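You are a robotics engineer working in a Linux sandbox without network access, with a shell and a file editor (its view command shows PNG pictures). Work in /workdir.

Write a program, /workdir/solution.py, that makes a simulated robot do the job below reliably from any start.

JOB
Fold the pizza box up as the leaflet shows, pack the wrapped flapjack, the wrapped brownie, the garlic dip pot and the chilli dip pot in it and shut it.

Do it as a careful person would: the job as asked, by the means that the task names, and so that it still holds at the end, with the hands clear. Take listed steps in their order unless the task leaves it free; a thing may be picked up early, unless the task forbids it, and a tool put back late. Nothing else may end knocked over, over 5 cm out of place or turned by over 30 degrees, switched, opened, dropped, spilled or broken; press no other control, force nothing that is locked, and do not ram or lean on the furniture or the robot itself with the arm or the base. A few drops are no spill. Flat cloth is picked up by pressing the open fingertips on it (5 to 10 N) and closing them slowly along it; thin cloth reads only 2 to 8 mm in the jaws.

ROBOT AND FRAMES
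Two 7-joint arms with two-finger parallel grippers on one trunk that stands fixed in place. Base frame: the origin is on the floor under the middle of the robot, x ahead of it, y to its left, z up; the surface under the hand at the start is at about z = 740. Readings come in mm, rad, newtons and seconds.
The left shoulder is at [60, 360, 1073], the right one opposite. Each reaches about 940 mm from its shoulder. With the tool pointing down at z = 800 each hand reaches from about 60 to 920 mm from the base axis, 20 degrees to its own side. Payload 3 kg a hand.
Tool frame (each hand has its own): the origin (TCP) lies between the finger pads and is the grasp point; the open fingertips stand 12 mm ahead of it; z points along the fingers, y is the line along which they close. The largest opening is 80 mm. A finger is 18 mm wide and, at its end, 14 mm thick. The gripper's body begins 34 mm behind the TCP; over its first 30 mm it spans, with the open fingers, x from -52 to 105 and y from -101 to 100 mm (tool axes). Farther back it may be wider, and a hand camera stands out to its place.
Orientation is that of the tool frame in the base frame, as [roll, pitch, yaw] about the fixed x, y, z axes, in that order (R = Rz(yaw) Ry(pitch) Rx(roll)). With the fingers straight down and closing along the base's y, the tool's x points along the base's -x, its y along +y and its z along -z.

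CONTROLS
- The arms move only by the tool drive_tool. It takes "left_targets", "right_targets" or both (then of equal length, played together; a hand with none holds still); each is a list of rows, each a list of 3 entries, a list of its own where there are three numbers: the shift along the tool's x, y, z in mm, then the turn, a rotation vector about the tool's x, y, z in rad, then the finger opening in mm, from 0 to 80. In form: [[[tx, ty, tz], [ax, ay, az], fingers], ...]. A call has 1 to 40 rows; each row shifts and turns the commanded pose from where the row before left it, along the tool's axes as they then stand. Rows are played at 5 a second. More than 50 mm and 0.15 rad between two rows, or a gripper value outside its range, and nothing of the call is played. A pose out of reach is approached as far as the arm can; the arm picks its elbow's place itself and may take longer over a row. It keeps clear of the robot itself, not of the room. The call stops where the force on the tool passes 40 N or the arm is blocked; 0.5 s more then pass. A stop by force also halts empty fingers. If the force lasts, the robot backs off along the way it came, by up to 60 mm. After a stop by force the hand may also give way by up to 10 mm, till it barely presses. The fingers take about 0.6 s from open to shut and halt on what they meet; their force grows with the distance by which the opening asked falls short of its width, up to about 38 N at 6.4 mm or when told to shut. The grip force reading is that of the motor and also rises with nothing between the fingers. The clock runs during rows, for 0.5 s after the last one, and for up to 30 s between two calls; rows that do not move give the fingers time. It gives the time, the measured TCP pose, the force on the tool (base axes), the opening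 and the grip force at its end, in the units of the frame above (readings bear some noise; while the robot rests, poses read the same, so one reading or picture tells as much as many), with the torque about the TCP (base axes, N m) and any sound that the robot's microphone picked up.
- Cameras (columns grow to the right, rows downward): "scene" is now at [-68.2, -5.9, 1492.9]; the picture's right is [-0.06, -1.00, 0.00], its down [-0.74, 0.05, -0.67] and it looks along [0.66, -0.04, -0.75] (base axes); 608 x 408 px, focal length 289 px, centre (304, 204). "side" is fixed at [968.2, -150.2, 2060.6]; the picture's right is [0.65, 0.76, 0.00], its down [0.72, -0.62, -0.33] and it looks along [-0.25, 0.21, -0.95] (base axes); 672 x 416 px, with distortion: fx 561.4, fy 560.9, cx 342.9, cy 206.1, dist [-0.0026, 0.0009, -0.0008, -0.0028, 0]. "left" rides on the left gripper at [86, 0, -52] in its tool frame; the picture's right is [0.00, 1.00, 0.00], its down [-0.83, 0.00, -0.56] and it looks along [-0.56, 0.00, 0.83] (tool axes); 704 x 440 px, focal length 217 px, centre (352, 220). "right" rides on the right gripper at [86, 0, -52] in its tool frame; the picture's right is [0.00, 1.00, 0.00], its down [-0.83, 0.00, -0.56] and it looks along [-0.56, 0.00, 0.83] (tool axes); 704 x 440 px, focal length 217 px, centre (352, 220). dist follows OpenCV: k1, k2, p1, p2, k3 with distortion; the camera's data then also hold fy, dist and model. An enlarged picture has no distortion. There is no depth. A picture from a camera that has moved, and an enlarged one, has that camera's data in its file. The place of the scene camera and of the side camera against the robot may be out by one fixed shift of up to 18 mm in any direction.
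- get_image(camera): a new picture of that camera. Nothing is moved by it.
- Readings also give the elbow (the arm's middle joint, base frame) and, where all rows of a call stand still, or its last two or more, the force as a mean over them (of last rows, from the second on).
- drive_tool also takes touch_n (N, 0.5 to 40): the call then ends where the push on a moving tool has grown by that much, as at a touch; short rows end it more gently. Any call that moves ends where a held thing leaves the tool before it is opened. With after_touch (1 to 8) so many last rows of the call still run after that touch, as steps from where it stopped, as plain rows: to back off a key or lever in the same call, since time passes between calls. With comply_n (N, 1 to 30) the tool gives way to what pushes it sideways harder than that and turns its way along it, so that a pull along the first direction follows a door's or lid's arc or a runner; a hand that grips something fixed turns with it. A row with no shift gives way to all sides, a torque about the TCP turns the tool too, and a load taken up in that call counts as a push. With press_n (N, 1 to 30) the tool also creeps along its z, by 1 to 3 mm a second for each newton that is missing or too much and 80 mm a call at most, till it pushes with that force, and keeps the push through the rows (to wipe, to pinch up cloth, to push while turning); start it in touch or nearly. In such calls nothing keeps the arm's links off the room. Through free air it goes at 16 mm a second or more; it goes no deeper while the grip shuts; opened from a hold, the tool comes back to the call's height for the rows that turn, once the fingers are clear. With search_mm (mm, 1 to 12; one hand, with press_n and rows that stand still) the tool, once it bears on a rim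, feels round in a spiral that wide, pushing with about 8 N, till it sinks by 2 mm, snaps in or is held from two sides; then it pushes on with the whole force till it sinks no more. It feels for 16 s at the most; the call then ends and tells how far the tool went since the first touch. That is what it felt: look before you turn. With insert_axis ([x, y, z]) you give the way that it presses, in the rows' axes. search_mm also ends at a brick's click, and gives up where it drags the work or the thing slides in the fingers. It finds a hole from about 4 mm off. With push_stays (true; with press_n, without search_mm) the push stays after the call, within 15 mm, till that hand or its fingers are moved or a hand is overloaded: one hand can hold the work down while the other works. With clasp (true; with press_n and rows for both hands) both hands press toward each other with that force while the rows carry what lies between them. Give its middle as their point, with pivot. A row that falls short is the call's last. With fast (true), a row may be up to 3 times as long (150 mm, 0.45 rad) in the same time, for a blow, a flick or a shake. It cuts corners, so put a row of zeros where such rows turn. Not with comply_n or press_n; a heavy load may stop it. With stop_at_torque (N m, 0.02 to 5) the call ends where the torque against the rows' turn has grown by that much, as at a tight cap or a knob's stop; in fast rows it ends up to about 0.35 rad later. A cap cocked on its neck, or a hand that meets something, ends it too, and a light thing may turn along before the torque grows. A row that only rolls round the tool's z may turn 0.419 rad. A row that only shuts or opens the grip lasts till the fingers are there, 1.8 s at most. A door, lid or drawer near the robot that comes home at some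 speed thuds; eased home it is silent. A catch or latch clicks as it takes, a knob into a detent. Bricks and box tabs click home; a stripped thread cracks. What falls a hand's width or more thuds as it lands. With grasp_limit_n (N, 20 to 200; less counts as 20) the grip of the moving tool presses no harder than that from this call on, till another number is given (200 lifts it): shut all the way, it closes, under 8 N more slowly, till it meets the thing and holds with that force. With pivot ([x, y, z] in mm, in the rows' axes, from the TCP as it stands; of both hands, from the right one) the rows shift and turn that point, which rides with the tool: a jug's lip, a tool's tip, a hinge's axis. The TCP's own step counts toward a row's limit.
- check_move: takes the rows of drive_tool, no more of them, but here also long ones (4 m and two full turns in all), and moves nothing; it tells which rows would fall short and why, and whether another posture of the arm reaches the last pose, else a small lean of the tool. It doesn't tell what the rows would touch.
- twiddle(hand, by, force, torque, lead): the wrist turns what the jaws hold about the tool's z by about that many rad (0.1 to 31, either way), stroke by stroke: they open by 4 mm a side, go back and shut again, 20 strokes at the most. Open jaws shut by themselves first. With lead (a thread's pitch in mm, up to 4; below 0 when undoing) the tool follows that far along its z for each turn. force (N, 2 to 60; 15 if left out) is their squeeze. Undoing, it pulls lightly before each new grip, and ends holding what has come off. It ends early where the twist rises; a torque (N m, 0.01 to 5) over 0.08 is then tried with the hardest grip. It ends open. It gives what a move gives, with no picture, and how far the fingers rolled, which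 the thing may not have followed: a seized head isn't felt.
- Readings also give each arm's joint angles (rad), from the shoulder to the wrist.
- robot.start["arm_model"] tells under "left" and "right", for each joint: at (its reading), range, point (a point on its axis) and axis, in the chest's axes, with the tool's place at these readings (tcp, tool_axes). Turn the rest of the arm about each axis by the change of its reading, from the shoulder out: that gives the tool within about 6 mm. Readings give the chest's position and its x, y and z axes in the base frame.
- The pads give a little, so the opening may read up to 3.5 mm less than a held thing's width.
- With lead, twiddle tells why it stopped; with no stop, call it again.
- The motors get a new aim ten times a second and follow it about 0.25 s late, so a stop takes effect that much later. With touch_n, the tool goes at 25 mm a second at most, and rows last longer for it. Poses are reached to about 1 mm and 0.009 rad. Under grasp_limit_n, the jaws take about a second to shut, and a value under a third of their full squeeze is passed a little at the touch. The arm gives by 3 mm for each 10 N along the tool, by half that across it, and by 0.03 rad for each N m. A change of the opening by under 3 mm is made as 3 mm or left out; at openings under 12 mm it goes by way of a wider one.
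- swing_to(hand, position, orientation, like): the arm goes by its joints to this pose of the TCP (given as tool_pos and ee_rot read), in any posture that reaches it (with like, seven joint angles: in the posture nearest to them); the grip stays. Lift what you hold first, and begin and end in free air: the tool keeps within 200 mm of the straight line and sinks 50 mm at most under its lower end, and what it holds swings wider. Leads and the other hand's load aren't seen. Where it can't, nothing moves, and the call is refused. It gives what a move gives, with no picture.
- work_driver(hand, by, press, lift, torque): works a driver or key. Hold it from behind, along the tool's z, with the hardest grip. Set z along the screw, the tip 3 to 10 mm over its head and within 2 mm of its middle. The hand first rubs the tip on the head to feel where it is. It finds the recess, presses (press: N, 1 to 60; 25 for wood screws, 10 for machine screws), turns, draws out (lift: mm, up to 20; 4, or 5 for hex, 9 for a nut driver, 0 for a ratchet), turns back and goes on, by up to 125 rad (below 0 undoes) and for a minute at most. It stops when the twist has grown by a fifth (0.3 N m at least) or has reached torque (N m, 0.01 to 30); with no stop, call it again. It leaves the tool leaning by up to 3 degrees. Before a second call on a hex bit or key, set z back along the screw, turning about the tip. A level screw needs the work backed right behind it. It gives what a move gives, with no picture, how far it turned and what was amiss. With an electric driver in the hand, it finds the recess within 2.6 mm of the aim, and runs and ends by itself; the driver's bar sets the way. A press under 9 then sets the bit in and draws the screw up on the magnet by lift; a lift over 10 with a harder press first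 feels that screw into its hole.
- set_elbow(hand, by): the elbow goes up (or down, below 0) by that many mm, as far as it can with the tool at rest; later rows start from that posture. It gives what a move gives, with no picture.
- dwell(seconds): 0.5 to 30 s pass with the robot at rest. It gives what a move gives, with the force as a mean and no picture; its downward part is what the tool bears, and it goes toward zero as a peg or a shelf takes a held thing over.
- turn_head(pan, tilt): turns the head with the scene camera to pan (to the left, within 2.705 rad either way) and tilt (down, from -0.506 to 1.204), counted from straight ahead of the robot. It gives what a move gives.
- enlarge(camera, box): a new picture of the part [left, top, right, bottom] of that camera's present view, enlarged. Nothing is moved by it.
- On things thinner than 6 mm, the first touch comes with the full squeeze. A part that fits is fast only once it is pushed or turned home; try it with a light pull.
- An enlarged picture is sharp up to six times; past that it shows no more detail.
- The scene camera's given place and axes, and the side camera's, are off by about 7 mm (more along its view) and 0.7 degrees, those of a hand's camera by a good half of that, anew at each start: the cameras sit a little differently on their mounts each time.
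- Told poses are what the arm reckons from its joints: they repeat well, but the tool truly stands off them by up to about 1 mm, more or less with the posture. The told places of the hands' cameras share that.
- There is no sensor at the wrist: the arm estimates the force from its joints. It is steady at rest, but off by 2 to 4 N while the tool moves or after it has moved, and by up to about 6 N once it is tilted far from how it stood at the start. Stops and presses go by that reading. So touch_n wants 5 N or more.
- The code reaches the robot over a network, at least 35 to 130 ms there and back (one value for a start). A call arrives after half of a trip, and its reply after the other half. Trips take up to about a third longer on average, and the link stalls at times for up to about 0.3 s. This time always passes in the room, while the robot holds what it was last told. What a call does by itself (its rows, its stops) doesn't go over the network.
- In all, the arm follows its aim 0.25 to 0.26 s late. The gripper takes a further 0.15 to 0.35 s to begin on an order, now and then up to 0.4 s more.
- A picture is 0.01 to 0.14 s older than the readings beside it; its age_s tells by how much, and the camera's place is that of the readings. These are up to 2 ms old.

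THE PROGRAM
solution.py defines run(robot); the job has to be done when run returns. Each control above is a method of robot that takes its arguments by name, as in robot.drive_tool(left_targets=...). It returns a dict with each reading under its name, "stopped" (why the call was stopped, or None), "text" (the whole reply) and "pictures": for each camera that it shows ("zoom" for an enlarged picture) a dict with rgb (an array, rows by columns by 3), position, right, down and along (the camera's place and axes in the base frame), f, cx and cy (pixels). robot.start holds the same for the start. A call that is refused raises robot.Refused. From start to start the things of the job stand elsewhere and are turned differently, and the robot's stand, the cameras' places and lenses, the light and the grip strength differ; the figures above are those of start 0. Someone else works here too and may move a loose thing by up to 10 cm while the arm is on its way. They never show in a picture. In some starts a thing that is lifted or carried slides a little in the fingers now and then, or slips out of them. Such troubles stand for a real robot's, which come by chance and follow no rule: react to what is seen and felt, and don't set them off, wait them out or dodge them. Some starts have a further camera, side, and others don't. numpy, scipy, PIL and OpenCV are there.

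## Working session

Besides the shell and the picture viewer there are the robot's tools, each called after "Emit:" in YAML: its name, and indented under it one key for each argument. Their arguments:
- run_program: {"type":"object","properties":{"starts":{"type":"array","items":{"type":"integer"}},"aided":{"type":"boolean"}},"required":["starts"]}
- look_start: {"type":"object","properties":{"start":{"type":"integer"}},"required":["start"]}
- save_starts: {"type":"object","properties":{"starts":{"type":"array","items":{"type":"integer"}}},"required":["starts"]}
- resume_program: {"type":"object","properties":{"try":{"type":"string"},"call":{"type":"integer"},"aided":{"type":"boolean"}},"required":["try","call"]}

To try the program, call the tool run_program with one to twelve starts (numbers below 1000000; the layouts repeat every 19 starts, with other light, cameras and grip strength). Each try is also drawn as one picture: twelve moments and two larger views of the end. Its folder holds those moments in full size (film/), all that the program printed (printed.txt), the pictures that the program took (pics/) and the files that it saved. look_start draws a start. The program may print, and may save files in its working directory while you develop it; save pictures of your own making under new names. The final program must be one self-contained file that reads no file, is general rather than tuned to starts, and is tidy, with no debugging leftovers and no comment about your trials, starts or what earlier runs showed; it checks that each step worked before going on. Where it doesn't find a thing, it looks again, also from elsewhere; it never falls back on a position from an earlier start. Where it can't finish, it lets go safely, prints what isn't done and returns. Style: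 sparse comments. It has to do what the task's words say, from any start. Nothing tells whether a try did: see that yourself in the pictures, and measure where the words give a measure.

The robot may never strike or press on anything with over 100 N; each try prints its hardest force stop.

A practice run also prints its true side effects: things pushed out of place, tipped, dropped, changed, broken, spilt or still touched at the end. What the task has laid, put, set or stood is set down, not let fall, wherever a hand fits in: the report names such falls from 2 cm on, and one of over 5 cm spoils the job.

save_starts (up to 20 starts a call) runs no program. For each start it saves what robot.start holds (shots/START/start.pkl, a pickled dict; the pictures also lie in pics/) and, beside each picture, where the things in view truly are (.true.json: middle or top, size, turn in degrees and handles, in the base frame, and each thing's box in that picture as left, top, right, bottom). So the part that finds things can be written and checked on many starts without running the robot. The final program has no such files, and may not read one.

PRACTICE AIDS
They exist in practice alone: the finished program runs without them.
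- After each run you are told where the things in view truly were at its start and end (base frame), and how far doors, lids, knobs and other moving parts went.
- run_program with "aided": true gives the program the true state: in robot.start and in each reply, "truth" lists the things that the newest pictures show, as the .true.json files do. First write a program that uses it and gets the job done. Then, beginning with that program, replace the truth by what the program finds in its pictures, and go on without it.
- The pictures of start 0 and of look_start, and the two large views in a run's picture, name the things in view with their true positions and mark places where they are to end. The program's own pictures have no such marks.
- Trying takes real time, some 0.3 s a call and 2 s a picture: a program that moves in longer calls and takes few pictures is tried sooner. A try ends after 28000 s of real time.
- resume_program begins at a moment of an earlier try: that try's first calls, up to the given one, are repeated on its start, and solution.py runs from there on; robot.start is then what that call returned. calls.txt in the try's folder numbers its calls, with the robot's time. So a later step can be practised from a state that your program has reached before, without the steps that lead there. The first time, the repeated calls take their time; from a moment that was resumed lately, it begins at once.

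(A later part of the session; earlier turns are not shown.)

```bash
cd /workdir && cat lib1.py
```

```text
import numpy as np, cv2
from scipy.spatial.transform import Rotation as Rot
from PIL import Image
np.set_printoptions(precision=1,suppress=True,linewidth=200)
A=np.array
def rv(v): return Rot.from_rotvec(np.asarray(v,float)).as_matrix()
def rvec(R): return Rot.from_matrix(R).as_rotvec()
def Rx(d): return rv([np.radians(d),0,0])
def Ry(d): return rv([0,np.radians(d),0])
def Rz(d): return rv([0,0,np.radians(d)])
def sin(d): return np.sin(np.radians(d))
def cos(d): return np.cos(np.radians(d))
def unit(v): v=np.asarray(v,float); return v/np.linalg.norm(v)
def wrap(d): return (d+180)%360-180
DOWN=np.diag([-1.,1,-1])
HANDS=('left','right'); OTHER={'left':'right','right':'left'}
TIP=(0,0,12)
def T(head,lean=0,toward=None):
    R=Rz(head+180)@DOWN
    if toward is None: toward=head
    return Rz(toward)@Ry(lean)@Rz(-toward)@R
def project(c,P):
    d=np.asarray(P,float)-c['position']; z=d@c['along']
    return np.stack([c['cx']+c['f']*(d@c['right'])/z,c['cy']+c['f']*(d@c['down'])/z],-1)
class Frame:
    def __init__(s,o,yaw): s.o=A(o,float); s.yaw=yaw; s.R=Rz(yaw)
    def pt(s,p): return s.o+np.asarray(p,float)@s.R.T
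    def loc(s,P): return (np.asarray(P,float)-s.o)@s.R
    def sub(s,x,y,yaw=0): return Frame(s.pt((x,y,0)),s.yaw+yaw)
    def __call__(s,p,R,g=None,at=TIP):
        R=s.R@R
        return (s.pt(p)-R@A(at,float),R,g)
STILL=[(None,None,None)]
class Bot:
    def __init__(s,robot):
        s.robot=robot; s.r=robot.start; s.cmd={}; s.grip={}; s.n=0; s.F=Frame((0,0,0),0)
        for h in HANDS:
            s.cmd[h]=s.pose(h); s.grip[h]=float(np.clip(round(s.r[h+'_opening']),0,80))
    def pose(s,h): return A(s.r[h+'_tool_pos'],float),Rot.from_euler('xyz',s.r[h+'_ee_rot']).as_matrix()
    def point(s,h,at=TIP): p,R=s.pose(h); return p+R@A(at,float)
    def force(s,h): return A(s.r.get(h+'_mean force',s.r[h+'_ft_force']))
    def rows(s,h,way,step,turn):
        p,R=s.cmd[h]; g=s.grip[h]; out=[]
        for q,Q,g2 in way:
            q=p if q is None else q; Q=R if Q is None else Q; g=g if g2 is None else g2
            v=rvec(R.T@Q); n=max(1,int(np.ceil(max(np.linalg.norm(q-p)/step,np.linalg.norm(v)/turn)-1e-6)))
            out+=[[((R@rv(v*i/n)).T@(q-p)/n).tolist(),(v/n).tolist(),float(g)] for i in range(n)]
            p,R=q,Q
        return out,(p,R),g
    def go(s,ways,step=45,turn=.145,log=None,**kw):
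        rows={};end={}
        for h,w in ways.items(): rows[h],end[h],s.grip[h]=s.rows(h,w,step,turn)
        n=max(len(v) for v in rows.values())
        for h in rows: rows[h]+=[[[0,0,0],[0,0,0],float(s.grip[h])]]*(n-len(rows[h]))
        for i in range(0,n,40):
            s.n+=1; s.r=s.robot.drive_tool(**{h+'_targets':v[i:i+40] for h,v in rows.items()},**kw)
            jlog(s.n,s.r)
            if s.r['stopped']: break
        for h in rows:
            s.cmd[h]=s.pose(h) if s.r['stopped'] or 'press_n' in kw or 'comply_n' in kw else end[h]
        extra=[l for l in s.r['text'].split('\n') if not l.startswith(('t:','left_','right_','chest','head','left joints','right joints','stops so far'))]
        if log is not None or extra or s.r['stopped']:
            print(f"[{s.n} {s.r['t']}]",log or '',*[f"{h[0]} {s.F.loc(s.point(h))} e{(s.pose(h)[0]-end[h][0])@s.F.R} F{s.force(h)@s.F.R} o{s.r[h+'_opening']:.0f}" for h in rows],s.r['stopped'] or '',extra or '',angles(s))
        if any('out of reach' in e for e in extra): raise RuntimeError(str(extra))
        return s.r['stopped']
    def wait(s,t): s.n+=1; s.r=s.robot.dwell(seconds=t)
    def pic(s,cam,name=None):
        s.n+=1; r=s.robot.get_image(camera=cam); p=r['pictures'][cam]; s.r['truth']=r.get('truth')
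        if name: Image.fromarray(p['rgb']).save(name+'.png')
        return p
    def zoom(s,cam,box,name=None):
        s.n+=1; r=s.robot.enlarge(camera=cam,box=[float(b) for b in box]); p=r['pictures']['zoom']; s.r['truth']=r.get('truth')
        if name: Image.fromarray(p['rgb']).save(name+'.png')
        return p
    def press(s,h,n=26):
        p,R=s.cmd[h]; z=s.F.o[2]+3-(p+R@TIP)[2]
        s.go({h:[(p+[0,0,z-11],R,None)]+STILL*2},step=5,log='press')
        for _ in range(3):
            lack=n-s.force(h)[2]
            if abs(lack)<3.5 or 'FAKE' in globals(): break
            s.go({h:[(s.cmd[h][0]-[0,0,np.clip(lack/2.3,-4,4)],R,None)]+STILL*2},log='press')
    def rise(s,hands,z):
        way={}
        for h in hands:
            p,R=s.cmd[h]; up=max(0,z-(p+R@TIP)[2])
            way[h]=[(p+[0,0,up*.4],R,None),(p+[0,0,up],R,None)]
        s.go(way)
        for h in hands:
            if np.linalg.norm(s.pose(h)[0]-s.cmd[h][0])>2: print('resync',h,s.pose(h)[0]-s.cmd[h][0]); s.cmd[h]=s.pose(h)
    def turnway(s,h,goal):
        """waypoints to the goal, turning the way the wrist can go"""
        (p,R),(q,Q,g)=s.cmd[h],goal; mid=115 if h=='left' else 245
        a,b=[mid+wrap(np.degrees(np.arctan2(-M[0,1],M[1,1]))+180-mid) for M in(R,Q)]
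        if abs(a-b)<120: return [goal]
        return [((p+q)/2,T((a+b)/2),g),goal]
SH={'left side':'Ls','right side':'Rs','left front ear':'Lfe','right front ear':'Rfe','left back ear':'Lbe','right back ear':'Rbe','front wall':'Fw','wall top':'Top','inner wall':'In','back wall':'Bw','lid':'Lid','left lid wing':'Lw','right lid wing':'Rw','lid flap':'Fl'}
LAST={}
def angles(b,all=False):
    o=[]
    for t in b.r.get('truth') or []:
        k=SH.get(t['name'][10:])
        if k and (abs(t['now']-LAST.get(k,0))>.7 or all): o.append(f"{k}={t['now']}"); LAST[k]=t['now']
        if t['name']=='pizza box':
            v=(*t['centre'],t['yaw'],t['tilt'])
            if all or np.abs(A(v)-LAST.get('box',0)).max()>1.5: o.append(str(v)); LAST['box']=A(v)
    return ' '.join(o)
def true_box(b):
    if 'FAKE' in globals() and 'box' in LAST and b.n: return b.F
    t=[t for t in b.r['truth'] if t['name']=='pizza box'][0]
    b.F=Frame((*t['centre'][:2],740),t['yaw']); LAST.setdefault('box',A((*t['centre'],t['yaw'],t['tilt'])))
    return b.F
def view(b,name,cam='side',at=(0,0,20),size=200):
    c=CAMS.get(cam) or b.pic(cam)
    if cam=='side': CAMS[cam]=c
    P=b.F.pt(at); u,v=project(c,P); w=c['f']*size/((P-c['position'])@c['along']); H,Wd=c['rgb'].shape[:2]
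    b.zoom(cam,[max(0,u-w),max(0,v-w*.62),min(Wd,u+w),min(H,v+w*.62)],name)
CAMS={}
```

```bash
cd /workdir && cat ops1.py && cat e3.py && cat head.py mk.sh && ls runs | tail -5 && ls
```

```text
FINGER=A([[x*(8.7+.04*k),y*(14+.22*k),12-k] for x in(1,-1) for y in(1,-1) for k in range(0,46,3)])
def travel(b,goals,z=75):
    """lift, cross over, and come down on the goals"""
    b.rise(list(goals),740+z); way={}
    for h,(p,R,g) in goals.items():
        top=p+[0,0,max(0,740+z-(p+R@TIP)[2])]
        way[h]=b.turnway(h,(top,R,g))+[(p,R,g)]
    b.go(way)
def hold(b,h,goal,others={}):
    travel(b,{h:goal,**others}); b.press(h); return true_box(b)
def prise(b,F,worker,w,m,passes):
    at=(-8.5,40*m,12); R0=T(10*m)
    P=lambda a,r,dz=0:F((r*cos(a),0,r*sin(a)+dz),R0,80,at)
    for d,top in passes:
        b.go({worker:[P(0,w+6,4),P(0,w+5,-2),P(0,w,-2),P(0,w-d,-2)]+STILL},step=5,log='push')
        b.go({worker:[P(a,w-d) for a in np.arange(2,top+1,3.5 if top<30 else 5)]},log='lift')
        b.go({worker:[P(top*.6,w+4),P(top*.25,w+8)]},step=15,log='off')
def fold(b,crease,worker,w,m,holdat,top,hold_s=4):
    """crease: x, y, heading in the box frame"""
    holder=OTHER[worker]; at=(-8.5,40*m,12); R0=T(10*m); R1=Ry(20)@R0
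    F=b.F.sub(*crease)
    F=hold(b,holder,F((holdat,0,8),T(180,20),0),{worker:F((w+12,0,12),R0,80,at)}).sub(*crease)
    prise(b,F,worker,w,m,((9,24),(8,45)))
    P=lambda a,r,R=R0,dz=0:F((r*cos(a),0,r*sin(a)+dz),R,80,at)
    r=w-7
    way=[P(0,w+6,dz=3),P(0,w-3,dz=1)]+[P(a,w-4,Ry(k)@R0,-6) for a,k in((20,0),(29,4),(40,10),(52,16))]+[P(a,r,R1) for a in np.linspace(62,top,7)]
    b.go({worker:way},log='over'); b.wait(hold_s); print(angles(b))
    b.go({worker:[P(a,r,R1) for a in np.linspace(top-15,65,4)]+[F((r+5,0,w),R1,80,at)]},log='back')
def ear(b,F,worker,e,top=160,hold=4):
    """F: origin at the foot of the ear's crease, x outward; the ear points along e*y"""
    R=T(90*e,20); H=(FINGER-TIP)@R.T; H=H[H[:,2]<24]
    def P(a,gap=0):
        d=A([-sin(a),e*cos(a)]); n=A([cos(a),e*sin(a)]); off=-(H[:,:2]@n).min()+1.4+gap
        return F((*(A([6,0])+33*d+off*n),16),R,0)
    travel(b,{worker:P(0,10)},60)
    b.go({worker:[P(a) for a in np.linspace(0,top,9)]},log='ear'); b.wait(hold); print(angles(b))
    b.go({worker:[P(top-20),P(top-45),P(top-70,3)]},log='back')
def drag(b,h,goal,at=(0,0),head=0,n=16):
    F=b.F; R=T(head)
    travel(b,{h:F((*at,6),R,80)},75)
    b.go({h:STILL*5},press_n=n,log='press')
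    p,Q=b.cmd[h]; way=[]
    turn=wrap(goal.yaw-F.yaw); k=int(max(abs(turn)/5,np.linalg.norm(goal.pt((*at,0))-F.pt((*at,0)))/8))+1
    for i in range(1,k+1):
        q=F.pt((*at,0))*(1-i/k)+goal.pt((*at,0))*i/k
        way.append((A([q[0],q[1],p[2]]),Rz(turn*i/k)@Q,80))
    b.go({h:way},press_n=n,log='drag')
    b.cmd[h][0][2]-=8; b.rise([h],740+75)
    b.F=goal; true_box(b)
def sides(b):
    true_box(b)
    fold(b,(91.5,-72,0),'left',39.3,-1,-111,140)
    fold(b,(-91.5,-72,180),'right',39.3,1,-111,140)
    b.rise(HANDS,880)
def ears(b):
    for worker,e in (('left',1),('right',-1)):
        F=true_box(b)
        F=hold(b,OTHER[worker],F((0,-50*e,8),T(-90*e,12),0),{worker:F((0,140*e,75),T(90*e,20),0)})
        ear(b,F.sub(91.5,93.3*e),worker,e); ear(b,F.sub(-91.5,93.3*e,180),worker,-e)
def front(b):
    F=true_box(b).sub(15,-96.5,-90); w=83.5; h='right'
    travel(b,{h:F((w+12,0,12),T(10),80,(-8.5,40,12))})
    prise(b,F,h,w,1,((5,55),))
    F=true_box(b).sub(0,-96.5,90); R=T(90); g=45
    s=np.sign((R@[0,1,0])[0]); P=lambda v,z,g=g:F((v,0,z),R,g,(0,s*g/2,12))
    F=hold(b,'left',b.F((0,80,8),T(90,15),0),{h:P(-105,12)}).sub(0,-96.5,90)
    way=[P(-72*cos(a)-14,72*sin(a)) for a in (10,25,40,55,70,85)]+[P(v,z) for v,z in((-2,70),(10,62),(20,48))]
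    b.go({h:way},log='up'); view(b,'v1')
    for v,z in((26,36),(26,27),(23,19)): b.go({h:[P(v,z)]},step=5,log='down')
    view(b,'v2')
    for v,z,g in((19,16,30),(14,14,19),(9,13,10),(7,13,7)): b.go({h:[P(v,z,g)]+STILL*3},step=5,log='pinch'); print(b.r['right_finger_force'])
    b.go({h:[F((3.4,0,13),R,40)]+STILL*3},log='open')
    b.rise([h],860); view(b,'v3')
def run(robot):
    b=Bot(robot); true_box(b)
    b.go({'right':[(A([450,-150,900.]),T(270),0)]})
    drag(b,'left',Frame((540,150,740),97))
    sides(b); print('== sides done',b.n)
    b.go({'right':[(A([450,-150,900.]),T(270),0)]})
    drag(b,'left',Frame((520,170,740),15),head=90)
    print('== turned',b.n)
    ears(b); print('== ears done',b.n); view(b,'v0')
    front(b); print(angles(b,True))
_LOG=open('log.txt','w'); _JL=open('joints.txt','w')
def print(*a):
    _LOG.write(' '.join(str(x) for x in a)+'\n'); _LOG.flush()
def jlog(n,r):
    if 'left_joint angles' in r: _JL.write(' '.join(map(str,[n,*r['left_joint angles'],*r['right_joint angles'],r['left_opening'],r['right_opening']]))+'\n'); _JL.flush()
#!/bin/bash
cat "$@" > solution.py
024_start13
025_start7
026_start7
027_start7
028_start7
L
dev.py
e1.py
e2.py
e3.py
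fake.py
feas.py
geom.py
head.py
jc.py
kin.py
lib0.py
lib1.py
mk.sh
mont.py
ops1.py
ov.py
pics
rect.py
runs
shots
solution.py
start0
summ.py
topmap.py
v
```

```bash
cd /workdir && cat runs/027_start7/printed.txt | cut -c1-260 | head -90; ls runs/027_start7 | head -30; cat fake.py
```

```text
calls.txt
film
film.png
log.txt
pics
printed.txt
solution.py
v1.png
"""kinematic dry run of solution.py: reach, joint margins, hand-hand and hand-table clearance"""
import sys,pickle,json,glob,os,copy
exec(open('lib0.py').read()); exec(open('kin.py').read())
from scipy.spatial import cKDTree
def boxpts(lo,hi,d=8):
    ax=[np.linspace(l,h,max(2,int((h-l)/d)+1)) for l,h in zip(lo,hi)]
    G=np.stack(np.meshgrid(*ax,indexing='ij'),-1); m=np.zeros(G.shape[:3],bool)
    m[[0,-1]]=True;m[:,[0,-1]]=True;m[:,:,[0,-1]]=True
    return G[m]
def cyl(c,a,r,l0,l1,d=10):
    a=unit(a);u=unit(np.cross(a,[.3,.5,.8]));v=np.cross(a,u);o=[]
    for l in np.linspace(l0,l1,int(abs(l1-l0)/d)+2):
        for t in np.linspace(0,6.283,int(6.283*r/d),endpoint=False): o.append(c+a*l+r*(u*np.cos(t)+v*np.sin(t)))
    return A(o)
BODY=np.vstack([boxpts((-20,-101,-44),(20,100,-34)),boxpts((-27,-103,-105),(27,100,-44)),boxpts((-52,-15,-76),(-30,15,-38)),
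   boxpts((-14,-15,-14),(14,15,14),5)@Ry(-34).T+A([92,0,-62]),boxpts((30,-6,-92),(85,6,-66)),cyl(A([0,0,0.]),[0,0,1],44,-105,-160)])
def fingers(g):
    o=[]
    for z,th,w in ((12,14,8.7),(6,14.5,9),(0,15.5,9),(-6,17,9),(-13,19,9.5),(-20,22,10),(-27,24,10.5),(-34,26,10.5)):
        for s in(1,-1):
            for y in np.linspace(0,th,4):
                for x in(-w,0,w):o.append([x,s*(g/2+y),z])
    return A(o)
def armpts(arm,q):
    p,R,P,X=arm.fk(q);z=R[:,2];w=P[5];t=p-207*z;e=P[3];f=X[4]*np.sign(X[4]@(w-e));y=-X[5] if arm.h=='left' else X[5]
    o=[(t+z*l,46) for l in(-45,-20,5,30,55)]+[(w+(t-w)*.5,50)]+[(w+y*l,50) for l in(-5,25,55,82)]
    o+=[(w+y*85-f*l,36) for l in(40,75,110,145)]+[(w+y*50-f*180,45)]+[(w-f*l,58) for l in(215,250,290,330)]
    return o+[(e+X[3]*l,62) for l in(-60,0,60)]
class Fake:
    class Refused(Exception): pass
    def __init__(s,n,quiet=False):
        s.start=pickle.load(open(f'shots/{n}/start.pkl','rb'));T={}
        for f in glob.glob(f'shots/{n}/pics/*.true.json'):
            for t in json.load(open(f))['things']: T[t['name']]=t
        s.start['truth']=list(T.values()); s.t=0; s.n=0; s.quiet=quiet; s.issues=[]
        s.arm={h:Arm(s.start,h) for h in('left','right')}; s.q={h:A(s.start[h+'_joint angles']) for h in s.arm}
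        s.cmd={h:s.arm[h].fk(s.q[h])[:2] for h in s.arm}; s.g={h:80 for h in s.arm}
    def reply(s,**k):
        r={'stopped':None,'text':'','t':round(s.t,1),'pictures':{},'truth':[dict(t,now=50) if 'now' in t else t for t in s.start['truth']]}
        for h in s.arm:
            p,R=s.cmd[h]; r[h+'_tool_pos']=p.tolist(); r[h+'_ee_rot']=Rot.from_matrix(R).as_euler('xyz').tolist(); r[h+'_ft_force']=[0,0,0]; r[h+'_opening']=s.g[h]; r[h+'_joint angles']=s.q[h].tolist(); r[h+'_finger_force']=0
        r.update(k); return r
    def clear(s):
        H={};S={}
        for h in s.arm:
            p,R=s.cmd[h]; H[h]=np.vstack([BODY,fingers(s.g[h])])@R.T+p; S[h]=armpts(s.arm[h],s.q[h])
        K={h:cKDTree(H[h]) for h in H}
        hh=K['left'].query(H['right'],distance_upper_bound=150)[0].min()
        ha=min(K[a].query(c)[0]-r for a,b in(('left','right'),('right','left')) for c,r in S[b])
        aa=min(np.linalg.norm(c-d)-r-u for c,r in S['left'] for d,u in S['right'])
        tb=min(min(H[h][:len(BODY),2].min(),min(c[2]-r for c,r in S[h])) for h in H)-740
        return A([min(hh,150),ha,aa,tb])
    def drive_tool(s,left_targets=None,right_targets=None,**kw):
        rows={h:v for h,v in(('left',left_targets),('right',right_targets)) if v}; n=len(list(rows.values())[0]); s.n+=1
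        assert 1<=n<=40
        we={h:0 for h in rows};wm={h:(9,0) for h in rows};c=np.full(4,999.)
        for i in range(n):
            for h in rows:
                d,a,g=rows[h][i]; p,R=s.cmd[h]; assert np.linalg.norm(d)<=50 and np.linalg.norm(a)<=(.419 if abs(a[0])+abs(a[1])+np.linalg.norm(d)<1e-9 else .15) and 0<=g<=80
                s.cmd[h]=(p+R@A(d),R@rv(a)); s.g[h]=g
                s.q[h],e,m=s.arm[h].ik(*s.cmd[h],s.q[h],12); we[h]=max(we[h],e); q=s.q[h]
                wm[h]=min(wm[h],(m,1+np.argmin(np.minimum(q-s.arm[h].lo,s.arm[h].hi-q))))
            if i%2==0 or i==n-1: c=np.minimum(c,s.clear())
        s.t+=n*.2+.6
        bad=max(we.values())>2 or c[0]<15 or c[1]<10 or c[2]<5 or c[3]<4 or min(m[0] for m in wm.values())<.08
        f=sys._getframe(1); ls=[]
        while f and f.f_code.co_filename=='solution.py': ls.append(f'{f.f_code.co_name}:{f.f_lineno}'); f=f.f_back
        msg=f"{'!!' if bad else '  '} call {s.n} {'<'.join(ls[1:4])} "+' '.join(f"{h[0]}: err {we[h]:.0f} j{wm[h][1]} {wm[h][0]:.2f}" for h in rows)+f' hh,ha,aa,table {c.round(0)}'
        if bad: s.issues.append(msg)
        if (bad and s.quiet<2) or not s.quiet: sys.stdout.write(msg+'\n')
        return s.reply()
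    def dwell(s,seconds): s.t+=seconds; return s.reply()
    def turn_head(s,**k): return s.reply()
    def get_image(s,camera): return s.reply(pictures={camera:s.start['pictures'][camera]})
    def enlarge(s,camera,box): return s.reply(pictures={'zoom':s.start['pictures'][camera]})
if __name__=='__main__':
    src=open('solution.py').read(); os.makedirs('/tmp/fk',exist_ok=True)
    for n in sys.argv[1].split(','):
        os.chdir('/workdir'); f=Fake(int(n),quiet=len(sys.argv)<3); os.chdir('/tmp/fk'); G={'FAKE':True}; exec(compile(src,'solution.py','exec'),G); G['run'](f); print(n,'time',round(f.t),'calls',f.n)
```

View /workdir/start0/pics/000_scene.png

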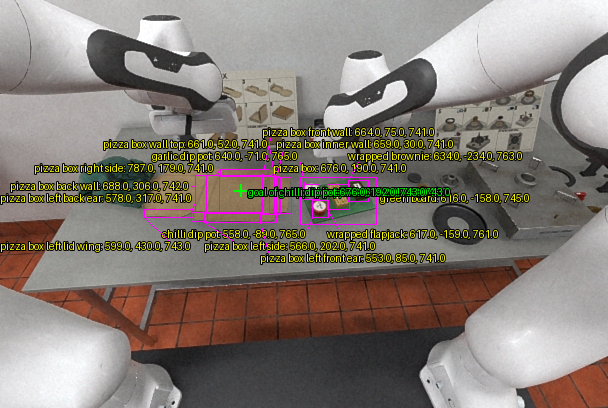

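```bash
cd /workdir && cat runs/027_start7/log.txt | cut -c1-220; sed -n '/^FINGER/,$p' runs/027_start7/solution.py
```

```text
[3 17.5] press r [-18.  -73.2   3.2] e[ 1.5 -1.1 -2.8] F[-5.3  5.3 20.6] o0   (557.0, 164.0, 741.0, 93.0, 0)
[4 19.6] push l [ 131.1 -113.     0.6] e[ 7.7 -0.1  2.6] F[15.5  0.1  2.3] o80   
[5 22.4] lift l [ 117.8 -113.3   19.9] e[ 0.6 -0.4  1.7] F[-0.5 -0.5 -1.3] o80   Rs=3.1
[6 23.7] under l [ 138.3 -112.5    5.2] e[0.1 0.4 2.2] F[-1.  -1.5 -0.4] o80   
[7 25.9] push l [ 130.4 -113.     0.7] e[ 9.  -0.1  2.7] F[16.4  0.5  2.2] o80   
[8 28.6] lift l [ 124.8 -113.4   18.5] e[ 9.1 -0.5  1.5] F[16.5  1.4  0.4] o80   Rs=31.3
[9 30.4] under l [ 130.1 -112.9    1.4] e[0.8 0.  2.4] F[ 1.4 -0.4 -1.6] o80   Rs=11.4
[10 33.1] over l [  70.  -113.5   24.8] e[ 1.9 -0.7  4.5] F[4.7 1.3 6. ] o80   (559.0, 164.0, 741.0, 92.0, 0) Rfe=-0.8 Rs=134.7 Rbe=-0.8
Rfe=-2.1 Rbe=-2.0
[12 39.4] back l [ 129.8 -112.2   40.5] e[-0.3  0.7  1.7] F[-2.3 -2.4 -1.9] o80   Rfe=-1.3 Rs=77.6
resync right [-0.6 -1.  -3.4]
[15 44.9] press l [ 19.3 -72.4   4.1] e[-0.2 -0.4 -1.9] F[ 0.3  5.6 22.7] o0   
[16 47.0] push r [-130.  -114.3   -0.6] e[-6.7 -1.5  1.4] F[-16.5   0.7   6.6] o80   
[17 50.5] lift r [-116.6 -112.8   18. ] e[ 0.6  0.  -0.2] F[0.  0.1 2.6] o80   (560.0, 166.0, 741.0, 93.0, 0) Ls=3.5
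[18 51.9] under r [-138.3 -112.3    2.8] e[-0.1  0.6 -0.2] F[-0.5 -0.8 -0.5] o80   
[19 54.0] push r [-128.5 -113.8   -0.6] e[-7.2 -1.   1.4] F[-17.6   1.7   6.3] o80   
[20 56.8] lift r [-124.3 -113.7   13.8] e[-8.7 -0.9 -3.2] F[-15.6  -1.5   0.6] o80   Ls=25.9
[21 58.5] under r [-129.  -112.1   -0.6] e[0.2 0.8 0.4] F[-2.8  0.1  2.1] o80   Ls=7.5
[22 61.3] over r [ -70.  -113.1   22. ] e[-1.9 -0.3  1.7] F[-5.8  0.3  4.2] o80   Ls=134.2
Lfe=-0.8 Lbe=-0.8
[24 67.5] back r [-129.1 -112.6   38.9] e[1.  0.2 0.1] F[-0.8 -1.1  0.3] o80   Ls=77.2
== sides done 24
[27 70.9] press l [51.1  0.   4.5] e[ 1.1 -0.  -1.5] F[-0.6 -0.5  3.1] o6 stopped in row 2 (left hand): the force on the tool passed its limit at 40 N (the readings are from after the stop); the commanded pose is now the
[30 76.4] ear r [-53.8 -77.2  16.8] e[0.4 1.2 0.7] F[-1.3 -0.7  0.8] o0   (536.0, 206.0, 741.0, 100.0, 0) Lfe=1.5

[32 82.2] back r [ -65.3 -121.2   16.3] e[0.7 0.5 0.2] F[ 0.5 -0.8  0.6] o0   
[35 87.6] ear r [-54.7  79.5  15.7] e[-0.4  1.1 -0.3] F[-0.9  0.   0.4] o0   (543.0, 225.0, 741.0, 97.0, 0) Lbe=1.3

[37 93.3] back r [-66.4 122.4  15.5] e[-0.5  0.7 -0.5] F[ 0.5 -0.4  0.3] o0   
resync left [ 0.2  0.2 12.8]
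[40 98.1] press r [-48.2  -0.5   3. ] e[ 1.7 -0.4 -3. ] F[-5.1  6.  20.9] o0   
[43 103.8] ear l [52.7 95.7 16.6] e[-1.7 17.3  0.6] F[-1.1 -1.5  0.2] o0 stopped in row 9 (right hand): the arm was blocked (hand on something outside); the commanded pose is now the measured one ['the left forearm leant
Rbe=125.2 Rs=80.0
[45 109.8] back l [ 65.9 121.7  15.5] e[-0.1 -0.1 -0.5] F[-1.4 -2.4 -0.3] o0  ['the left forearm leant on something, up to 7 N'] (546.0, 227.0, 741.0, 96.0, 0) Rbe=73.9 Rs=75.7
[48 116.0] ear l [ 52.8 -77.3  16.3] e[-1.5  1.1  0.3] F[-1.8 -5.1  2.7] o0   (512.0, 198.0, 742.0, 99.0, 0) Rfe=80.3 Rs=91.4 Rbe=70.1

[50 121.7] back l [  64.9 -120.1   14.4] e[-1.   1.6 -1.6] F[-0.5 -1.6 -0.1] o0   Rfe=44.7 Rs=77.7
resync right [ 1.7 -0.3 12.9]
== ears done 51
(512.0, 198.0, 742.0, 99.0, 0) Rfe=44.7 Ls=76.9 In=0.0 Top=0.0 Fw=0.0 Lfe=1.3 Rs=77.7 Lbe=1.3 Rbe=70.1 Bw=-0.0
FINGER=A([[x*(8.7+.04*k),y*(14+.22*k),12-k] for x in(1,-1) for y in(1,-1) for k in range(0,46,3)])
def travel(b,goals,z=75):
    """lift, cross over, and come down on the goals"""
    b.rise(list(goals),740+z); way={}
    for h,(p,R,g) in goals.items():
        top=p+[0,0,max(0,740+z-(p+R@TIP)[2])]
        way[h]=b.turnway(h,(top,R,g))+[(p,R,g)]
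    b.go(way)
def fold(b,F,worker,w,m,holdat,top,lean=8,hold=4):
    """F: origin on the crease where the finger works, x outward"""
    holder=OTHER[worker]; at=(-8.5,40*m,12); R0=T(10*m); R1=Ry(20)@R0
    rel=b.F.loc(F.o),F.yaw-b.F.yaw
    travel(b,{holder:F((holdat,0,6),T(180,lean),0),worker:F((w+12,0,12),R0,80,at)})
    b.press(holder)
    F=true_box(b).sub(*rel[0][:2],rel[1])
    P=lambda a,r,R=R0,dz=0:F((r*cos(a),0,r*sin(a)+dz),R,80,at)
    for d in (9,11,12):
        b.go({worker:[F((w+6,0,5),R0,80,at),P(0,w+5,dz=-2),P(0,w,dz=-2),P(0,w-d,dz=-2)]+STILL},step=5,log='push')
        b.go({worker:[P(a,w-d) for a in np.arange(2,38,3.5)]},log='lift')
        held=np.linalg.norm(b.pose(worker)[0]-b.cmd[worker][0])>4.5
        b.go({worker:[P(20,w+3),P(0,w+6,dz=3)]+([P(0,w+4,dz=-1),P(0,w-3,dz=-1)] if held else [])},step=12,log='under')
        if held or 'FAKE' in globals(): break
    else: raise RuntimeError('no lift')
    r=w-7
    way=[P(a,w-4,Ry(k)@R0,-5) for a,k in((18,0),(27,4),(38,10),(50,16))]+[P(a,r,R1) for a in np.linspace(62,top,7)]
    b.go({worker:way},log='over'); b.wait(hold); print(angles(b))
    b.go({worker:[P(a,r,R1) for a in np.linspace(top-15,65,4)]+[F((r+5,0,w),R1,80,at)]},log='back')
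def ear(b,F,worker,e,top=150,hold=4):
    """F: origin at the foot of the ear's crease, x outward; the ear points along e*y"""
    R=T(0,20); H=(FINGER-TIP)@R.T; H=H[H[:,2]<24]
    def P(a,gap=0):
        d=A([-sin(a),e*cos(a)]); n=A([cos(a),e*sin(a)]); off=-(H[:,:2]@n).min()+1.4+gap
        return F((*(A([3,0])+33*d+off*n),16),R,0)
    travel(b,{worker:P(0,10)},60)
    b.go({worker:[P(a) for a in np.linspace(0,top,9)]},log='ear'); b.wait(hold); print(angles(b))
    p,_,_=P(top-45)
    b.go({worker:[P(top-20),P(top-45),P(top-70,3)]},log='back')
def drag(b,h,goal,at=(0,0),head=0,n=16):
    F=b.F; R=T(head)
    travel(b,{h:F((*at,6),R,80)},75)
    b.go({h:STILL*5},press_n=n,log='press')
    p,Q=b.cmd[h]; way=[]
    turn=wrap(goal.yaw-F.yaw); k=int(max(abs(turn)/5,np.linalg.norm(goal.pt((*at,0))-F.pt((*at,0)))/8))+1
    for i in range(1,k+1):
        q=F.pt((*at,0))*(1-i/k)+goal.pt((*at,0))*i/k
        way.append((A([q[0],q[1],p[2]]),Rz(turn*i/k)@Q,80))
    b.go({h:way},press_n=n,log='drag')
    b.cmd[h][0][2]-=8; b.rise([h],740+75)
    b.F=goal; true_box(b)
def sides(b):
    F=true_box(b)
    fold(b,F.sub(91.5,-72),'left',39.3,-1,-111,140)
    fold(b,b.F.sub(-91.5,-72,180),'right',39.3,1,-111,140)
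def ears(b):
    for worker,yaw in (('right',180),('left',0)):
        S=true_box(b).sub(0,0,yaw); holder=OTHER[worker]
        travel(b,{holder:S((-50,0,6),T(180,6),0),worker:S((130,0,75),T(0,20),0)})
        b.press(holder); S=true_box(b).sub(0,0,yaw)
        for e in (1,-1): ear(b,S.sub(91.5,93.3*e),worker,e)
    b.rise(HANDS,900)
def run(robot):
    b=Bot(robot); true_box(b)
    sides(b); print('== sides done',b.n)
    ears(b); print('== ears done',b.n)
    view(b,'v1'); print(angles(b,True))
```

```bash
cd /workdir && cat runs/028_start7/log.txt | cut -c1-220; cat kin.py
```

```text
[4 8.4] press l [-0.3 -0.7  3.2] e[-0.3 -0.7 -2.8] F[ 1.   2.8 13.6] o80   
[5 9.3] drag l [-0.3 -1.   3.5] e[ 52.7 -66.    0.3] F[-0.6 -0.5  0.2] o80 stopped in row 2 (left hand): the force on the tool passed its limit at 40 N (the readings are from after the stop); the commanded pose is now th
resync left [-0.5 -0.2  8.5]
[9 16.4] press r [-19.8 -76.1   5.3] e[-0.3 -4.  13.3] F[-4.8  5.1 20.2] o0   (607.0, 204.0, 741.0, 90.0, 0)
[10 17.5] press r [-19.7 -76.2   5.2] e[-0.2 -4.1 15.7] F[-6.2  7.3 23.9] o0   
[11 19.6] push l [ 131.1 -113.9    0.7] e[ 7.8 -1.   2.7] F[13.2 -3.   3.6] o80   
[12 21.6] lift l [ 128.2 -113.3    9.4] e[ 7.3 -0.3 -2.4] F[12.9 -2.3 -5.9] o80   (608.0, 201.0, 741.0, 91.0, 0) Rs=12.9
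[13 22.5] off l [ 138.9 -112.5    4.9] e[-1.1  0.4 -0. ] F[-0.2 -1.6 -1.2] o80   Rs=0.0
[14 24.5] push l [ 129.9 -113.4    0.5] e[ 5.6 -0.5  2.5] F[ 9.7 -3.3  4. ] o80   
[15 27.0] lift l [ 116.5 -112.5   21.1] e[0.3 0.4 0.2] F[-0.8 -0.6 -1.3] o80   
[16 28.1] off l [ 139.  -112.8    8.9] e[-0.3  0.1 -0.3] F[-1.2 -1.4  0. ] o80   
[17 31.3] over l [  67.7 -112.7   20.3] e[-0.4  0.2  0. ] F[-1.   0.2 -2. ] o80   

[19 38.1] back l [ 129.8 -113.1   38.2] e[-0.3 -0.2 -0.6] F[-2.2 -1.1  0.2] o80   
resync right [ 1.7 -1.4  0. ]
[22 43.5] press l [ 19.  -73.    5.9] e[-0.5 -1.  13.9] F[-1.4 10.1 31.9] o0   
[23 44.6] press l [ 19.  -73.1   6. ] e[-0.5 -1.1 11.5] F[-1.4  8.8 27.9] o0   
[24 47.0] push r [-129.3 -114.4   -0.5] e[-6.  -1.5  1.5] F[-13.9  -2.    4. ] o80   (609.0, 203.0, 741.0, 91.0, 0)
[25 48.9] lift r [-126.5 -114.3    9. ] e[-5.6 -1.3 -2.8] F[-12.   -0.8  -3.3] o80   (609.0, 205.0, 741.0, 91.0, 0) Ls=12.3
[26 50.6] off r [-139.3 -113.3    5.2] e[ 0.7 -0.4  0.3] F[-0.1  0.8  2. ] o80   Ls=0.0
[27 52.5] push r [-127.3 -114.    -0.7] e[-3.1 -1.1  1.3] F[-9.5  0.1  4.9] o80   
[28 54.9] lift r [-116.5 -113.2   21.7] e[-0.3 -0.3  0.8] F[-2.3 -0.4  0.9] o80   
[29 56.0] off r [-138.8 -113.9   10.1] e[ 0.5 -1.   0.9] F[ 0.2 -0.6  1.9] o80   
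[30 59.2] over r [ -67.7 -113.4   20.4] e[ 0.4 -0.5  0.1] F[-0.9 -2.1  0.7] o80   

[32 65.4] back r [-129.9 -113.5   38.9] e[ 0.2 -0.6  0.1] F[-0.7 -0.6  0.5] o80   
== sides done 33
[37 75.6] press l [-0.1 -1.2  3.2] e[-0.1 -1.2 -2.8] F[ 1.3  3.  13.4] o80   
[38 79.3] drag l [-30.4  84.2   3.5] e[-0.9 -4.3  0.3] F[-0.4 -7.4 18.2] o79   (551.0, 196.0, 741.0, 79.0, 0)
resync left [-5.   1.3 -1.3]
== turned 39
[42 87.2] press r [  1.8 -52.2   3.8] e[ 1.7 -2.1 11.9] F[-7.3  4.  21.9] o0   (553.0, 198.0, 741.0, 79.0, 0)
[43 88.3] press r [  2.4 -52.6   3.7] e[ 2.3 -2.5 13.6] F[-6.3  3.3 23.9] o0   
[46 94.1] ear l [67.8 69.  16.4] e[-0.1  0.   0.4] F[-0.5  0.3 -0.1] o0   

[48 99.8] back l [ 64.  105.1  15.9] e[-0.5 -0.8 -0.1] F[-0.4 -2.3 -1.5] o0   
[51 105.0] ear l [-68.1  68.1  16.4] e[-0.3 -0.8  0.4] F[-0.7 -0.6 -1.5] o0   

[53 110.6] back l [-65.6 105.3  16.7] e[-1.1 -0.5  0.7] F[-1.  -1.9 -1.6] o0   
[55 112.7]  l [-33.1  77.3  75.2] e[-33.1  28.1  67. ] F[-0.6 -0.3 -2.2] o0 r [ -2.1 -60.7  74.8] e[-2.  80.7  0.2] F[-0.7  0.1  0.5] o0  ['right hand out of reach, approached as far as the arm can: row 1 (row 1: the arm
class Arm:
    def __init__(s,start,h):
        m=start['arm_model'][h]; C=A(start['chest axes']).T; o=A(start['chest position'])
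        s.h=h; s.at=A(m['at']); s.lo,s.hi=A(m['range']).T
        s.pt=A(m['point'])@C.T+o; s.ax=A([unit(a) for a in A(m['axis'])@C.T])
        s.p0=C@A(m['tcp'])+o; s.R0=Rot.from_matrix(C@A(m['tool_axes']).T).as_matrix()
        s.K=A([[[0,-a[2],a[1]],[a[2],0,-a[0]],[-a[1],a[0],0]] for a in s.ax]); s.K2=s.K@s.K
    def fk(s,q):
        R=np.eye(3); t=np.zeros(3); P=np.empty((7,3)); X=np.empty((7,3)); d=q-s.at
        E=np.eye(3)+np.sin(d)[:,None,None]*s.K+(1-np.cos(d))[:,None,None]*s.K2
        for i in range(7):
            P[i]=R@s.pt[i]+t; X[i]=R@s.ax[i]; R=R@E[i]; t=P[i]-R@s.pt[i]
        return R@s.p0+t,R@s.R0,P,X
    def ik(s,p,R,q,n=30):
        q=A(q,float); mid=(s.lo+s.hi)/2; half=(s.hi-s.lo)/2
        for k in range(n):
            p1,R1,P,X=s.fk(q); e=np.r_[(p-p1)/300,rvec(R@R1.T)]
            J=np.vstack([np.cross(X,p1-P).T/300,X.T]); Ji=J.T@np.linalg.inv(J@J.T+1e-4*np.eye(6))
            u=(q-mid)/half; g=-.15*u**5-.05*np.r_[0,0,q[2],0,0,0,0]
            dq=Ji@e+(g-Ji@(J@g))*(k<n-4); q=np.clip(q+dq*min(1,.4/(abs(dq).max()+1e-9)),s.lo,s.hi)
            if k>5 and np.linalg.norm(e)<1e-3: break
        p1,R1,P,X=s.fk(q)
        return q,np.linalg.norm(p-p1)+300*np.linalg.norm(rvec(R@R1.T)),np.minimum(q-s.lo,s.hi-q).min()
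```

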